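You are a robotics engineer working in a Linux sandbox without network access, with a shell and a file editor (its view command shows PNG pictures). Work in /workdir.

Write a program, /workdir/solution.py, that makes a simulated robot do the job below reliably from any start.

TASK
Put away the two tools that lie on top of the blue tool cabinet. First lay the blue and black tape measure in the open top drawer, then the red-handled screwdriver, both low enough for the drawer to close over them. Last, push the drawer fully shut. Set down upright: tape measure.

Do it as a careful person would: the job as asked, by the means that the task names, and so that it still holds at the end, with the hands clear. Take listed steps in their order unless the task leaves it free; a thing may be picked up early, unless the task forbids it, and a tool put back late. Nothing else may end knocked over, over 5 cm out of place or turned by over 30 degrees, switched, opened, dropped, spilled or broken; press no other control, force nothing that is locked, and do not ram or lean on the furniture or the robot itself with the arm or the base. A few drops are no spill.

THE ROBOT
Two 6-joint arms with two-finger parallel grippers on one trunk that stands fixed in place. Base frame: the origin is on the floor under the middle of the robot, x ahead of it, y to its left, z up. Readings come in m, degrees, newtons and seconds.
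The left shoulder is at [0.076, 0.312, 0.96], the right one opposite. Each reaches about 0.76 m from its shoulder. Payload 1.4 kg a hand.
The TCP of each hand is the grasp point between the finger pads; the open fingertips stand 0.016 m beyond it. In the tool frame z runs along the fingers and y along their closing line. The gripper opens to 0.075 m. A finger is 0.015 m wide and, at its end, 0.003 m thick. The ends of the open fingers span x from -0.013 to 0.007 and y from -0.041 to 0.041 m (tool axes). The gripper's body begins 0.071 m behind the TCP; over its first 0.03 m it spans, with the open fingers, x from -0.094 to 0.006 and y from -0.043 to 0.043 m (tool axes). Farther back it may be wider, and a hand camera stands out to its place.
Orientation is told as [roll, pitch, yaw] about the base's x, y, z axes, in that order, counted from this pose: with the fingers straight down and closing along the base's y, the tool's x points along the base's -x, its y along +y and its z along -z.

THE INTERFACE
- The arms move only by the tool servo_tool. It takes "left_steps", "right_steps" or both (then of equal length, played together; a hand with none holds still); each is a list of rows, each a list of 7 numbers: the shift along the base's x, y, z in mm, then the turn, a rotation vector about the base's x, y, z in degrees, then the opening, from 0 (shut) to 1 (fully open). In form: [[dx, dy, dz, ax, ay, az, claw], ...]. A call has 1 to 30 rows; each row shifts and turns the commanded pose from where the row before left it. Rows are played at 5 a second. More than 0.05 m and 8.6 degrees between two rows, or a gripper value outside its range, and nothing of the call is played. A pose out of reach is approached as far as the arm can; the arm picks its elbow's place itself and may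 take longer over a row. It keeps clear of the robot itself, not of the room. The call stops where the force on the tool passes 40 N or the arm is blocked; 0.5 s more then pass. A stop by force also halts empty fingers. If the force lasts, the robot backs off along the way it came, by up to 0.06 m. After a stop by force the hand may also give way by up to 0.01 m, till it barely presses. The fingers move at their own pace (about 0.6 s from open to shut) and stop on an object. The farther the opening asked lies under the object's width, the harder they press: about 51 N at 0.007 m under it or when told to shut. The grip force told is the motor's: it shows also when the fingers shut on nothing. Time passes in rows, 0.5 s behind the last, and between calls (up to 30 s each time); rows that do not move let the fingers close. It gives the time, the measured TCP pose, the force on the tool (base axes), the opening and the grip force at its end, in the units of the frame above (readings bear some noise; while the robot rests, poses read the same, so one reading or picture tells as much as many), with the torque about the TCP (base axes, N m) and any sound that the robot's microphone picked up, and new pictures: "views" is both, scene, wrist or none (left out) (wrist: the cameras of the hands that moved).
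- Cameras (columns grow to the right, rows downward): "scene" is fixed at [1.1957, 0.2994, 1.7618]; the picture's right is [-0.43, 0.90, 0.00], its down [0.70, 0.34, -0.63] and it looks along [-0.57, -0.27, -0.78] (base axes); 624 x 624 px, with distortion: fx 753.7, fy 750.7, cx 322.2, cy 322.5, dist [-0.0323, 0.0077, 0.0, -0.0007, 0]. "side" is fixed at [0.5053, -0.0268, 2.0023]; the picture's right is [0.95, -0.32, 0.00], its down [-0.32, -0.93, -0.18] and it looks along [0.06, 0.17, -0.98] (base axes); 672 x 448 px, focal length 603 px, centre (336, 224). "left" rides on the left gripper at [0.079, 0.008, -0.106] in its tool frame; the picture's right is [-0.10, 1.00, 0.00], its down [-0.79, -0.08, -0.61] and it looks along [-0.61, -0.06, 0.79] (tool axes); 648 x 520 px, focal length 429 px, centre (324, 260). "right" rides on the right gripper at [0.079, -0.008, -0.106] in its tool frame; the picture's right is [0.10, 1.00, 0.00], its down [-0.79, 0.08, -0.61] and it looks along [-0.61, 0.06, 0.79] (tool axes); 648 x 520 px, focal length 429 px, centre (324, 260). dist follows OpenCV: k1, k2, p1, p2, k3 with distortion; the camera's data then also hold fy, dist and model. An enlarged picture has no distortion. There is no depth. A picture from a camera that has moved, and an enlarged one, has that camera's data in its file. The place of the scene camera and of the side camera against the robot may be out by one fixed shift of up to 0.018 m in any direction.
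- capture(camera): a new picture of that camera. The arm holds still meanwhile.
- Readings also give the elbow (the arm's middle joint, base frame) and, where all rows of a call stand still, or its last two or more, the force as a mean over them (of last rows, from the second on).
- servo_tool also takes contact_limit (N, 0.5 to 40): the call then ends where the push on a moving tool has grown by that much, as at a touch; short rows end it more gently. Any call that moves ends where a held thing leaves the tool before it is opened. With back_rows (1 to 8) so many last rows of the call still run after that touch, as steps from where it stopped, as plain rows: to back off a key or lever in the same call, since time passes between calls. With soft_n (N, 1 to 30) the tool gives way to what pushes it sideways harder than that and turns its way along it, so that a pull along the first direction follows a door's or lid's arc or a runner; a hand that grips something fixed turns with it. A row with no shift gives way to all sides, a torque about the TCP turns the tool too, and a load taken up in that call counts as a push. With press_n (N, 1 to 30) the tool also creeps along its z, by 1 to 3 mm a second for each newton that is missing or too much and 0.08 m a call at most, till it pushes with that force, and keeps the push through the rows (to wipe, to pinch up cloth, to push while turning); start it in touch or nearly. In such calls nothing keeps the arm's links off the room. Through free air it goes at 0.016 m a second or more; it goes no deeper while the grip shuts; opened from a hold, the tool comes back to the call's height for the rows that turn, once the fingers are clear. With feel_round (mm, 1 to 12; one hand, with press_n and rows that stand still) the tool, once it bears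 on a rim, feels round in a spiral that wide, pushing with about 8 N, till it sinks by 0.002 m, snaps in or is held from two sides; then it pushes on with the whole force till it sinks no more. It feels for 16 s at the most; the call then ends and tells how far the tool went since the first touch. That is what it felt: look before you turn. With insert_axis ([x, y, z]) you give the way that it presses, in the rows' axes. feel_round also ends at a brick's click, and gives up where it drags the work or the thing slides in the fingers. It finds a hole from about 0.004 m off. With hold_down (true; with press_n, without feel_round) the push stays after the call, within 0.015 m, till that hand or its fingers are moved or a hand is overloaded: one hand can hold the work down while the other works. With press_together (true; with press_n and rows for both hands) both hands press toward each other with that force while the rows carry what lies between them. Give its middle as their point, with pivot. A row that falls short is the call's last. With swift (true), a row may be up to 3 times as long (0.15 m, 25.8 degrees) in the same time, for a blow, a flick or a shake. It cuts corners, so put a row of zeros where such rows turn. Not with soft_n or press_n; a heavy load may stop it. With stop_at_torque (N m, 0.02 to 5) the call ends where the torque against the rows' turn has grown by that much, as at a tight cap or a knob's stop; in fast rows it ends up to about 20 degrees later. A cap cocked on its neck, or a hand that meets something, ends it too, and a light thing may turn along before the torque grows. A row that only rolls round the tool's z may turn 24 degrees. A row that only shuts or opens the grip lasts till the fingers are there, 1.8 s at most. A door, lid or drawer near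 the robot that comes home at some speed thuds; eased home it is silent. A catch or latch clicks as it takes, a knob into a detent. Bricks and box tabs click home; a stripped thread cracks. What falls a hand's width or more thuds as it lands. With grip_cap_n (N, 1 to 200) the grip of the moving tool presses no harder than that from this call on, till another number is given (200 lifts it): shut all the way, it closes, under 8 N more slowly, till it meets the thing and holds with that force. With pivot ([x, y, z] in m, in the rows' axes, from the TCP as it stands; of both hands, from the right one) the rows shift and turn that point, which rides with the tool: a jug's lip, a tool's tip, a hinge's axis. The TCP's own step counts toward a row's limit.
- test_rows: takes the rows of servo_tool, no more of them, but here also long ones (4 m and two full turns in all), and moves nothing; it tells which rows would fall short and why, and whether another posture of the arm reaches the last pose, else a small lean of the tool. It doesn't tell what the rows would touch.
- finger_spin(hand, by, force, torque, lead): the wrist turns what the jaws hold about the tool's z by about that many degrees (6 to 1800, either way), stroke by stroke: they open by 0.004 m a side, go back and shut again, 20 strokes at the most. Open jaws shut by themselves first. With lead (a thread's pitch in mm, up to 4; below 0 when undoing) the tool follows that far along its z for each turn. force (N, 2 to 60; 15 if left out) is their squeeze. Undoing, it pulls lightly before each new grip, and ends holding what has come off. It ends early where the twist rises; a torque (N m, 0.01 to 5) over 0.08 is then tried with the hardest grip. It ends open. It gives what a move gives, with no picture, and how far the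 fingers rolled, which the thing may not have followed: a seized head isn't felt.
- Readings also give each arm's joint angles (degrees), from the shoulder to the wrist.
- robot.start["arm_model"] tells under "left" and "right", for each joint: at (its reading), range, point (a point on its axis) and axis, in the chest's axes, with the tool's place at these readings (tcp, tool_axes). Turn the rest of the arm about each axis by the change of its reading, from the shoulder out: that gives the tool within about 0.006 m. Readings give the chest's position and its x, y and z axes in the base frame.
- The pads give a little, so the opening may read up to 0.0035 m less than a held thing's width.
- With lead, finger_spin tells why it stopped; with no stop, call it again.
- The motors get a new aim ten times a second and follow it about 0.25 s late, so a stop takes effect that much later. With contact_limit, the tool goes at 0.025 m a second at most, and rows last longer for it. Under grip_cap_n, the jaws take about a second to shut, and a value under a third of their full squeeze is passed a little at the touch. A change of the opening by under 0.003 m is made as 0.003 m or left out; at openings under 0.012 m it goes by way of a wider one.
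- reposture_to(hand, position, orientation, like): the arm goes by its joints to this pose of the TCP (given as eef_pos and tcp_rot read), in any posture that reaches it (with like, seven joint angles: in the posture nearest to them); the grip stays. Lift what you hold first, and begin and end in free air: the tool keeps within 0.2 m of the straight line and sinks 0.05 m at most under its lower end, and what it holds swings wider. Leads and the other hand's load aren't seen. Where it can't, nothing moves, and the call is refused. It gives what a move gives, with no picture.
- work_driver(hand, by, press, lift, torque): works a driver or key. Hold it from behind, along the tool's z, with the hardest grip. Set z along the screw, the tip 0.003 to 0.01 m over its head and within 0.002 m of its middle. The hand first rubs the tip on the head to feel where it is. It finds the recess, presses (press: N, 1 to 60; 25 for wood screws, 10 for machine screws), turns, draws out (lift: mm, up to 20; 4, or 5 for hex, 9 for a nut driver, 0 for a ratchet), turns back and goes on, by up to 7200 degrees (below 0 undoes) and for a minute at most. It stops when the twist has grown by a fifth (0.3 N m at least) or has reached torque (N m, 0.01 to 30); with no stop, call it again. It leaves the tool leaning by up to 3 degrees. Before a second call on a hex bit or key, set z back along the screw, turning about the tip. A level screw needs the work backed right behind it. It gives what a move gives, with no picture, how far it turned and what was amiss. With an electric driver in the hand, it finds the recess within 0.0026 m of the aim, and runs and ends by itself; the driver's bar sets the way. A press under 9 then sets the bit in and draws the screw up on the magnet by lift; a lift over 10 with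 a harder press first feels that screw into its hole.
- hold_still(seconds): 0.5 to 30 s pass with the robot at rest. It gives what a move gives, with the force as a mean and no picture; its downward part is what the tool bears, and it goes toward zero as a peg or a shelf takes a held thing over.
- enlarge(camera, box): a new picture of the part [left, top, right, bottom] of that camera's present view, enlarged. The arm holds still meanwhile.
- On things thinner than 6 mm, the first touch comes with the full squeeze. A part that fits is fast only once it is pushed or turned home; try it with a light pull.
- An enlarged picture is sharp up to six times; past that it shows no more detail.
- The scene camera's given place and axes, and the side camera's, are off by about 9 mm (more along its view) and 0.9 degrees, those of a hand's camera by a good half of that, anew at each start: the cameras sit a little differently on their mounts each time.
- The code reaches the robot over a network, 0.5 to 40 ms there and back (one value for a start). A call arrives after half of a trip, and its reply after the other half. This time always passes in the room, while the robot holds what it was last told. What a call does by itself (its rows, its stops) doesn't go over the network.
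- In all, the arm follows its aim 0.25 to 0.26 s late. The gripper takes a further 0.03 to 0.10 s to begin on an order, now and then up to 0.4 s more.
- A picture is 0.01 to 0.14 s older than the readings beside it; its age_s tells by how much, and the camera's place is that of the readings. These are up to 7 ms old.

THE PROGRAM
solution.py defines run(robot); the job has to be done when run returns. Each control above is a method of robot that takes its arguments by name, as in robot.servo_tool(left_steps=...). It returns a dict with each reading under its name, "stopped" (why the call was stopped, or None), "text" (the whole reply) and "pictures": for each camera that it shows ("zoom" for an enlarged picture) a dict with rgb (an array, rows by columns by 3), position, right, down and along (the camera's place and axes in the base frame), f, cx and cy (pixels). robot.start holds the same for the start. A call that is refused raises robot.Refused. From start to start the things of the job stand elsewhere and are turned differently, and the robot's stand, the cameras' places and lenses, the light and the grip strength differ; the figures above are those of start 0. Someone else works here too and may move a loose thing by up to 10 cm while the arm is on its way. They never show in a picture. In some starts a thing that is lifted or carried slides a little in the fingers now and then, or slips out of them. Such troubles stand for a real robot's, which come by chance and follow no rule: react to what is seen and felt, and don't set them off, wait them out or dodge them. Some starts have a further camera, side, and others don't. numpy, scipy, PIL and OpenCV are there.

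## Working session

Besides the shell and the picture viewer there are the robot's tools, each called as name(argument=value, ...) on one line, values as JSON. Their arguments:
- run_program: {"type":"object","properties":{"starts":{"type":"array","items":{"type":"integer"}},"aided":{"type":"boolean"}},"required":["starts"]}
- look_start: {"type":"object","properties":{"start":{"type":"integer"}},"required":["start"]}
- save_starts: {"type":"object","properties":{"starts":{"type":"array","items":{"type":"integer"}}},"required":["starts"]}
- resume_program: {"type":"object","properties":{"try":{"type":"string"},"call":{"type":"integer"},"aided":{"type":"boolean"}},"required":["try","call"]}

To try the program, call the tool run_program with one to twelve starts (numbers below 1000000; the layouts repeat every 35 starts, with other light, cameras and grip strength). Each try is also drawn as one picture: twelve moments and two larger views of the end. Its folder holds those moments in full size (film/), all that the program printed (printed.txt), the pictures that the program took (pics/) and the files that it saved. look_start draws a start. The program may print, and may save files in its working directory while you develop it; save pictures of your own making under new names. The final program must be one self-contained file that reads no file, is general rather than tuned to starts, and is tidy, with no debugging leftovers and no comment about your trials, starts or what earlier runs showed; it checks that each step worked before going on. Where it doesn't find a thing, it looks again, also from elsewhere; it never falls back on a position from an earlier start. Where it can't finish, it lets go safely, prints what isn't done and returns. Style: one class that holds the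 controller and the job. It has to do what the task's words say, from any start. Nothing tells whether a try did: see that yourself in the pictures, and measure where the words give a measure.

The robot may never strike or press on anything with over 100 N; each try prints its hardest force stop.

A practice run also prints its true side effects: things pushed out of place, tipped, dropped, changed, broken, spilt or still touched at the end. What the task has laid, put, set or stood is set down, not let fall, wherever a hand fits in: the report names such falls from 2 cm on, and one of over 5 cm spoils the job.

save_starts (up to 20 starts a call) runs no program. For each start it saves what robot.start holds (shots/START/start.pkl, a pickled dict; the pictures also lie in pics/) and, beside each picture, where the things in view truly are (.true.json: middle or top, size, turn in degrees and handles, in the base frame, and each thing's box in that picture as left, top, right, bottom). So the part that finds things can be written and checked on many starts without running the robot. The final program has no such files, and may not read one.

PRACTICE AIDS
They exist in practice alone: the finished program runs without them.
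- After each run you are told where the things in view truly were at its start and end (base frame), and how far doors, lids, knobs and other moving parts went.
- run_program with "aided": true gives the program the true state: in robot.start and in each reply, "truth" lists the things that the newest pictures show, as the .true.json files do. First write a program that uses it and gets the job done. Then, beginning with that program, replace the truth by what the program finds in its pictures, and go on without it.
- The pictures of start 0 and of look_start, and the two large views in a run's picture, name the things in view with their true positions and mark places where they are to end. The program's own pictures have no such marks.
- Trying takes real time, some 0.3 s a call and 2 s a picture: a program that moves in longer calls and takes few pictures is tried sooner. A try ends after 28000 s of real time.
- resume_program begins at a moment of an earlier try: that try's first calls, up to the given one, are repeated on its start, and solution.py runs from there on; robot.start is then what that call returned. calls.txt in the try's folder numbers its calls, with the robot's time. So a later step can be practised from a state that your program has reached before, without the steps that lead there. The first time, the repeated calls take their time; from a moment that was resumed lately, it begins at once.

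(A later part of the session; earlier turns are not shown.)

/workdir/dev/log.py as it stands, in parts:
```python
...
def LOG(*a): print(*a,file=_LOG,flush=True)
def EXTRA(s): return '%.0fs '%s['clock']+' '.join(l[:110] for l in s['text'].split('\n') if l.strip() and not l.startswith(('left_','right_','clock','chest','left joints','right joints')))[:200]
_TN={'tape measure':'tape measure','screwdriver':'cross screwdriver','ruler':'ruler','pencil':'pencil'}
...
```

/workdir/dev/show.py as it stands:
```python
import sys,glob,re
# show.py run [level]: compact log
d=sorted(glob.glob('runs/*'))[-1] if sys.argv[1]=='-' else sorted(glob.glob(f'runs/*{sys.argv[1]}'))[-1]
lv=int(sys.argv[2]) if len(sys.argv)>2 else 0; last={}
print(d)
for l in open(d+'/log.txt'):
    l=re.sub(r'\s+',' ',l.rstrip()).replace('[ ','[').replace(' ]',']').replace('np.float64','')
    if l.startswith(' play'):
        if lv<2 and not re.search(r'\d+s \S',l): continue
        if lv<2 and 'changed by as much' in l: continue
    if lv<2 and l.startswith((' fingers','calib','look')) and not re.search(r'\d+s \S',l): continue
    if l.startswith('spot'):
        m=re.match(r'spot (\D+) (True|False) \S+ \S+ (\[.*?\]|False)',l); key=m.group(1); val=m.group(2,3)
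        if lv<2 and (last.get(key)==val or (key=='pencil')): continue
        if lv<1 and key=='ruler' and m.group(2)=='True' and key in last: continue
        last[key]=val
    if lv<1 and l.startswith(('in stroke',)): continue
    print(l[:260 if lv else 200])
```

```bash
cd /workdir; sed -i "s/^    l=re.sub(r'\\\\s+'/    l=re.sub(r'stops so far: \\\\d+, the hardest at \\\\d+ N ?','',l); l=re.sub(r'\\\\s+'/" dev/show.py; sed -i "s/'left joints','right joints')/'left joints','right joints','stops so far')/" dev/log.py; python3 dev/show.py 011_start12 | tail -n +58 | grep -v "^spot tape" | cut -c1-150 | head -70; grep -n -B8 -A3 "touch False" runs/011_start12/log.txt | cut -c1-330 | head -30
```

```text
at stroke TRUE [-0.118 0.256 0.998] yaw -11 tilt 68 foot 0.9710 | err mm [4. 2. -2.] yaw -0
inspect 4937 [0.51 0.57] [-0.3 0.1 -0.4 0.9 0.9 -1.3] TRUE [-0.183 0.096 1.046] yaw 4 tilt 68 foot 1.0180 | err mm [3. 3. -2.] yaw -1
spot screwdriver True 1306 0.79 [0.032 0.189 64.254 0.975] TRUE [0.032 0.19 0.975] yaw 64 tilt 22 foot 0.9540 | err mm [-0. -1. 0.] yaw 0
stow screwdriver False -inf
stroke [47.282 0.059 4.486 0.15 -24.379 8.805 16.73] [-0.109] predict (-0.094 0.215 56) (-0.104 0.198 56)
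inspect 7062 [0.42 0.61] [0.1 0.4 -0.4 3.8 -1. 0.2] TRUE [0.055 0.048 1.047] yaw 84 tilt 70 foot 1.0030 | err mm [4. -0. 1.] yaw -0
spot screwdriver True 752 0.7 [0.032 0.189 64.826 0.975] TRUE [0.032 0.19 0.975] yaw 64 tilt 22 foot 0.9540 | err mm [0. -1. 0.] yaw 1
stroke [48.045 0.052 5.586 0.15 -23.061 7.61 18.365] [-0.099] predict (-0.094 0.212 59) (-0.103 0.193 58)
at stroke TRUE [0.049 0.046 1.002] yaw 85 tilt 68 foot 0.9620 | err mm [5. -2. 1.] yaw 0
inspect 6343 [0.33 0.52] [-0.3 0.4 -0.8 -4.5 -0.9 -2.] TRUE [-0.139 0.061 1.049] yaw 64 tilt 69 foot 1.0090 | err mm [3. 0. 0.] yaw -0
spot screwdriver True 1206 0.9 [-0.075 0.225 32.045 0.975] TRUE [-0.072 0.222 0.972] yaw 30 tilt 101 foot 0.9460 | err mm [-3. 3. 3.] yaw 2
stow screwdriver False -inf
stroke [-55.407 0.01 -5.128 0.15 -22.287 6.323 30.] [-0.055] predict (-0.076 0.093 15) (-0.085 0.091 15)
inspect 5467 [0.55 0.63] [1. 0.9 0.1 0.3 -0.5 0.7] TRUE [-0.246 0.288 1.037] yaw -9 tilt 62 foot 1.0030 | err mm [2. -0. -1.] yaw -0
stroke [-55.407 0.01 -5.128 0.15 -22.287 6.323 30.] [-0.045] predict (-0.076 0.093 15) (-0.085 0.091 15)
at stroke TRUE [-0.247 0.283 1.] yaw -9 tilt 64 foot 0.9690 | err mm [1. 1. -1.] yaw -0
inspect 5438 [0.53 0.62] [0.4 0. -0.7 2.3 0.7 -1.6] TRUE [-0.258 0.094 1.05] yaw 11 tilt 64 foot 1.0170 | err mm [-1. 2. -2.] yaw -1
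spot screwdriver True 1164 0.78 [-0.081 0.224 84.717 0.975] TRUE [-0.078 0.224 0.972] yaw 81 tilt 101 foot 0.9460 | err mm [-2. 0. 3.] yaw 4
stow screwdriver False -inf
stroke [53.473 0.11 3.724 0.15 -30. 5.68 16.355] [-0.032] predict (-0.229 0.229 63) (-0.237 0.211 63)
inspect 6829 [0.48 0.62] [-0.5 0.4 0.3 -1.2 0.3 2.4] TRUE [-0.03 0.144 1.036] yaw 96 tilt 68 foot 1.0020 | err mm [5. -0. 2.] yaw 0
spot screwdriver True 933 0.85 [-0.082 0.223 83.28 0.975] TRUE [-0.078 0.224 0.972] yaw 81 tilt 101 foot 0.9460 | err mm [-3. -0. 3.] yaw 2
stroke [52.132 0.11 5.244 0.15 -28.495 5.649 18.222] [-0.023] predict (-0.227 0.229 63) (-0.235 0.210 63)
at stroke TRUE [-0.034 0.14 0.999] yaw 95 tilt 67 foot 0.9680 | err mm [4. 1. 1.] yaw 1
inspect 5624 [0.3 0.6] [-0.1 0. 0. -3.4 -1.1 -2.7] TRUE [-0.24 0.123 1.042] yaw 70 tilt 68 foot 1.0070 | err mm [4. 1. 1.] yaw -0
spot screwdriver True 1129 0.77 [-0.154 0.235 63.08 0.975] TRUE [-0.155 0.236 0.968] yaw 62 tilt 173 foot 0.9400 | err mm [1. -1. 7.] yaw 1
stow screwdriver False -inf
stroke [59.527 0.022 4.688 0.143 -22. 9.084 10.89] [-0.022] predict (-0.264 0.224 83) (-0.266 0.199 84)
inspect 6954 [0.44 0.69] [0.4 0.5 0.4 3.9 0.6 1.5] TRUE [-0.067 0.094 1.055] yaw 108 tilt 75 foot 1.0140 | err mm [3. 1. 0.] yaw -0
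spot screwdriver True 913 0.81 [-0.155 0.235 62.531 0.975] TRUE [-0.155 0.236 0.968] yaw 62 tilt 173 foot 0.9400 | err mm [0. -1. 7.] yaw 1
stroke [61.606 0.021 3.11 0.144 -24.359 8.633 11.769] [-0.011] predict (-0.265 0.223 83) (-0.267 0.198 83)
at stroke TRUE [-0.071 0.097 1.005] yaw 111 tilt 74 foot 0.9650 | err mm [4. 0. 2.] yaw 0
inspect 6292 [0.55 0.63] [0.1 -0.5 -0.4 0.6 -0.8 -0.7] TRUE [-0.243 0.033 1.053] yaw 89 tilt 74 foot 1.0120 | err mm [3. -0. 1.] yaw 1
spot screwdriver True 1318 0.94 [-0.163 0.232 13.836 0.975] TRUE [-0.162 0.231 0.968] yaw 14 tilt 173 foot 0.9400 | err mm [-2. 1. 7.] yaw -0
stow screwdriver False -inf
stroke [-62.816 0.069 -2.083 0.15 -30. 7.782 17.821] [0.008] predict (-0.161 0.100 23) (-0.174 0.096 23)
inspect 4568 [0.47 0.59] [0.3 0.4 -1.3 -2.7 1.3 0.5] TRUE [-0.277 0.299 1.051] yaw -10 tilt 76 foot 1.0130 | err mm [1. 1. 1.] yaw 0
stroke [-62.816 0.069 -2.083 0.15 -30. 7.782 17.821] [0.018] predict (-0.161 0.100 23) (-0.174 0.096 23)
at stroke TRUE [-0.281 0.299 1.003] yaw -10 tilt 77 foot 0.9640 | err mm [3. 0. 1.] yaw -0
inspect 4700 [0.53 0.62] [0.7 0.2 -0. 0.5 -0. 1.9] TRUE [-0.295 0.094 1.051] yaw 18 tilt 78 foot 1.0110 | err mm [1. 3. -3.] yaw -1
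spot screwdriver True 1211 0.74 [-0.15 0.112 35.65 0.975] TRUE [-0.146 0.109 0.972] yaw 33 tilt 101 foot 0.9460 | err mm [-4. 3. 3.] yaw 3
stow screwdriver False 1.56
inspect 6518 [0.49 0.67] [-0.9 0.4 -0.6 -0.9 0.6 2.4] TRUE [-0.067 -0.114 1.014] yaw 12 tilt 7 foot 1.0060 | err mm [4. 1. -4.] yaw 1
touch True -0.0051
stow screwdriver False 1.56
spot screwdriver True 1929 0.68 [-0.15 0.113 36.117 0.975] TRUE [-0.146 0.109 0.972] yaw 33 tilt 101 foot 0.9460 | err mm [-4. 4. 3.] yaw 3
picked screwdriver TRUE [-0.148 0.111 0.972] yaw 34 tilt 100 foot 0.9460 | err mm [-5. 8. 4.] yaw 9
inspect 1557 [-0.3 0.61] [-0.5 -11.1 -1. 10.2 2.4 20.9] TRUE [-0.157 -0.095 0.978] yaw -9 tilt 91 foot 0.9550 | err mm [12. 11. 12.] yaw 10
inspect 1731 [0.49 0.66] [-0.1 -0.7 0.3 -1.7 0.5 -1.8] TRUE [-0.164 -0.099 0.994] yaw -11 tilt 90 foot 0.9530 | err mm [15. 11. 11.] yaw 11
touch True -0.0001
spot screwdriver True 874 0.73 [-0.15 -0.099 -6.362 0.867] TRUE [-0.147 -0.104 0.864] yaw -10 tilt 101 foot 0.8380 | err mm [-3. 5. 3.] yaw 4
stow screwdriver True 1.72
pushed True -0.0011
118-inspect 6246 [0.44 0.61] [-1.   0.2 -0.2 -2.5  0.9  1.7] TRUE [-0.074 -0.121  1.019] yaw 13 tilt 2 foot 1.0150 | err mm [ 5. -0. -3.] yaw 0
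119-spot tape measure True 547 0.73 [-0.255  0.095 26.205  0.993] TRUE [-0.252  0.097  0.993] yaw 20 tilt 1 foot 0.9600 | err mm [-3. -2.  0.] yaw 6
120-spot screwdriver True 1759 0.7 [ 0.041  0.198 50.205  0.975] TRUE [0.041 0.199 0.975] yaw 52 tilt 0 foot 0.9600 | err mm [ 0. -1.  0.] yaw -2
121-spot pencil True 298 0.39 [  -0.156   -0.235 -179.686    0.856] TRUE [-0.151 -0.238  0.856] yaw 0 tilt 0 foot 0.8520 | err mm [-4.  3.  0.] yaw 0
122-  play 1  tcp [-0.2143 -0.1601  1.0324] err [-1.4  1.8  0.1] F [4.1, -0.5, 1.8] gap 0.0328 134s 
123-  play 12  tcp [-0.214  -0.1605  0.8936] err [-1.1  1.4  2.8] F [0.6, 0.7, 1.4] gap 0.0328 137s 
124-  play 1  tcp [-0.2128 -0.1615  0.8904] err [ 0.1  0.4 -0.4] F [-0.7, 1.9, 2.0] gap 0.0328 138s 
125-  play 14 {'contact_limit': 8} tcp [-0.1923 -0.1549  0.8654] err [20.6  7.1 29.6] F [-0.8, 0.9, 6.6] gap 0.0328 142s 
126:touch False -0.0054
127-  fingers 0.052 0.0478 0.1 142s stops so far: 1, the hardest at 40 N stopped in row 1 (left hand): the force on the tool passed its limit at 40 N (the readings are from after the 
128-  play 7  tcp [-0.1725 -0.1415  0.9337] err [20.   9.2 27.6] F [-1.3, 0.2, -2.6] gap 0.0517 144s stops so far: 1, the hardest at 40 N
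129-  play 8  tcp [-0.2061 -0.1559  1.0443] err [ 8.2  4.3 12. ] F [-3.3, 0.8, -4.4] gap 0.0517 146s stops so far: 1, the hardest at 40 N
```

```bash
cd /workdir; python3 dev/show.py 011_start0 | cut -c1-150 | head -48
```

```text
runs/011_start0
cabinet 319 0.3000000000000002 [(0.89), (0.93)]
adjust [0.84 0.87 0.77 0.93 0.87 0.91 0.59] [-0.1 -0.2 0.2 11.8 5.6 4.1 -0.1 0.7 -0.6 0. -0.8 -2.4 0. 0.2 0.2 0. -0.4 -0.3 1.6]
spot ruler True 7446 0.66 [-0.072 -0.121 15.477 0.853] TRUE [-0.074 -0.124 0.854] yaw 16 tilt 0 foot 0.8520 | err mm [2. 3. -1.] yaw -1
spot tape measure True 445 0.59 [-0.101 0.111 141.436 0.993] TRUE [-0.105 0.107 0.993] yaw 145 tilt 1 foot 0.9600 | err mm [4. 4. 0.] yaw -4
spot screwdriver True 2745 0.83 [0.169 0.121 -18.988 0.975] TRUE [0.17 0.12 0.975] yaw -18 tilt 0 foot 0.9600 | err mm [-1. 1. 0.] yaw -1
stow tape measure False 2.39
spot tape measure True 916 0.61 [-0.104 0.111 143.584 0.993] TRUE [-0.105 0.107 0.993] yaw 145 tilt 1 foot 0.9600 | err mm [1. 4. 0.] yaw -1
picked tape measure TRUE [-0.103 0.109 0.993] yaw 145 tilt 0 foot 0.9600 | err mm [-1. 3. -1.] yaw -1
 play 19 tcp [-0.1192 0.0389 1.0474] err [60.8 112.5 20.9] F [-0.7, -0.7, 0.3] gap 0.0 56s stopped in row 8 (left hand): the held thing left the tool;
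SETBACK the tape measure has slipped out of the fingers
spot tape measure True 826 0.56 [-0.111 0.064 154.765 0.993] TRUE [-0.11 0.063 0.993] yaw 154 tilt 1 foot 0.9600 | err mm [-1. 1. 0.] yaw 1
stow tape measure False 2.46
spot tape measure True 874 0.68 [-0.109 0.067 153.854 0.993] TRUE [-0.11 0.063 0.993] yaw 154 tilt 1 foot 0.9600 | err mm [1. 4. 0.] yaw -0
picked tape measure TRUE [-0.109 0.065 0.993] yaw 154 tilt 0 foot 0.9600 | err mm [-2. 2. -1.] yaw -0
touch True 0.0002
spot tape measure True 303 0.64 [-0.163 -0.074 177.013 0.886] TRUE [-0.163 -0.077 0.886] yaw -180 tilt 1 foot 0.8520 | err mm [0. 3. -1.] yaw -3
stow tape measure True 1.86
stow screwdriver False -inf
spot tape measure True 311 0.66 [-0.163 -0.074 177.25 0.886] TRUE [-0.163 -0.077 0.886] yaw -180 tilt 1 foot 0.8520 | err mm [0. 3. -1.] yaw -3
spot tape measure True 1709 0.84 [-0.16 -0.077 177.532 0.886] TRUE [-0.163 -0.077 0.886] yaw -180 tilt 1 foot 0.8520 | err mm [3. 0. -1.] yaw -2
spot screwdriver True 1992 0.86 [0.169 0.122 -19.026 0.975] TRUE [0.17 0.12 0.975] yaw -18 tilt 0 foot 0.9600 | err mm [-1. 2. 0.] yaw -1
touch True 0.0053
picked ruler TRUE [-0.074 -0.125 0.854] yaw 16 tilt 0 foot 0.8520 | err mm [4. 0. 7.] yaw -0
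inspect 9586 [0.44 0.7] [0.1 0.5 -0.3 7.5 0.8 7.4] TRUE [-0.075 -0.125 1.006] yaw 16 tilt 1 foot 1.0010 | err mm [2. 2. -5.] yaw -0
spot tape measure True 1227 0.8 [-0.163 -0.077 178.207 0.886] TRUE [-0.163 -0.077 0.886] yaw -180 tilt 1 foot 0.8520 | err mm [-0. 0. -1.] yaw -2
stow screwdriver False -inf
stroke [21.186 0.035 15.606 0.15 10.115 6.104 22.804] [-0.061] predict (0.120 0.237 18) (0.103 0.234 25)
inspect 4525 [0.3 0.46] [0.1 0.5 0.2 -0.7 -1.2 -4.2] TRUE [0.029 0.035 1.043] yaw 18 tilt 67 foot 1.0070 | err mm [5. 0. 3.] yaw 0
spot tape measure True 564 0.85 [-0.164 -0.074 178.044 0.886] TRUE [-0.163 -0.077 0.886] yaw -180 tilt 1 foot 0.8520 | err mm [-1. 3. -1.] yaw -2
stroke [22.738 0.033 14.334 0.15 8.782 8.171 11.696] [-0.05] predict (0.121 0.236 16) (0.103 0.234 26)
at stroke TRUE [0.032 0.034 1.004] yaw 20 tilt 78 foot 0.9630 | err mm [5. -2. 2.] yaw -0
inspect 1764 [0.37 0.54] [0. 0.3 -0.7 -3.5 -2.2 3.7] TRUE [-0.034 0.127 1.049] yaw 28 tilt 78 foot 1.0090 | err mm [11. 2. 4.] yaw 0
spot screwdriver True 1418 0.66 [0.164 0.126 -63.596 0.975] TRUE [0.164 0.123 0.975] yaw -63 tilt 0 foot 0.9600 | err mm [-0. 3. 0.] yaw -1
stow screwdriver False -inf
stroke [-48.729 0.11 35.006 0.145 -30. 8.799 28.521] [-0.059] predict (0.120 0.076 -17) (0.085 0.089 -15)
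inspect 5713 [0.53 0.61] [0.6 -0.6 0.1 1.6 -0.3 -1.6] TRUE [0.15 0.23 1.049] yaw -49 tilt 62 foot 1.0070 | err mm [2. 1. -3.] yaw -1
stroke [-48.729 0.11 35.006 0.145 -30. 8.799 28.521] [-0.049] predict (0.120 0.076 -17) (0.085 0.089 -15)
at stroke TRUE [0.153 0.232 1.011] yaw -48 tilt 63 foot 0.9730 | err mm [3. 2. -5.] yaw -1
inspect 5782 [0.49 0.57] [0.5 0.5 0. 0.7 -1.5 -2.7] TRUE [-0.022 0.161 1.055] yaw -21 tilt 63 foot 1.0170 | err mm [2. 3. -5.] yaw -1
spot screwdriver True 1953 0.88 [0.16 0.124 -61.738 0.975] TRUE [0.158 0.121 0.975] yaw -63 tilt 22 foot 0.9540 | err mm [2. 3. 0.] yaw 1
stow screwdriver False -inf
stroke [-47.904 0.087 30.425 0.15 -30. 10.884 27.82] [-0.053] predict (0.115 0.073 -15) (0.079 0.084 -16)
inspect 5508 [0.52 0.59] [-0.2 0.4 -0.2 -1.3 -1. 2.2] TRUE [0.136 0.241 1.065] yaw -47 tilt 64 foot 1.0230 | err mm [1. 2. -9.] yaw -1
spot screwdriver True 2066 0.89 [0.159 0.126 -61.636 0.975] TRUE [0.158 0.121 0.975] yaw -63 tilt 22 foot 0.9540 | err mm [1. 5. 0.] yaw 1
stroke [-47.688 0.09 30.743 0.15 -30. 10.671 25.624] [-0.042] predict (0.114 0.073 -15) (0.078 0.085 -15)
at stroke TRUE [0.134 0.242 1.028] yaw -47 tilt 67 foot 0.9870 | err mm [2. 4. -8.] yaw -1
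inspect 5355 [0.55 0.61] [0.2 -0.4 -0.3 1.3 0.4 -0.7] TRUE [-0.044 0.159 1.063] yaw -21 tilt 66 foot 1.0190 | err mm [3. 3. -6.] yaw -0Traceback (most recent call last):
  File "/workdir/dev/show.py", line 18, in <module>
    print(l[:260 if lv else 200])
    ~~~~~^^^^^^^^^^^^^^^^^^^^^^^^
BrokenPipeError: [Errno 32] Broken pipe
```

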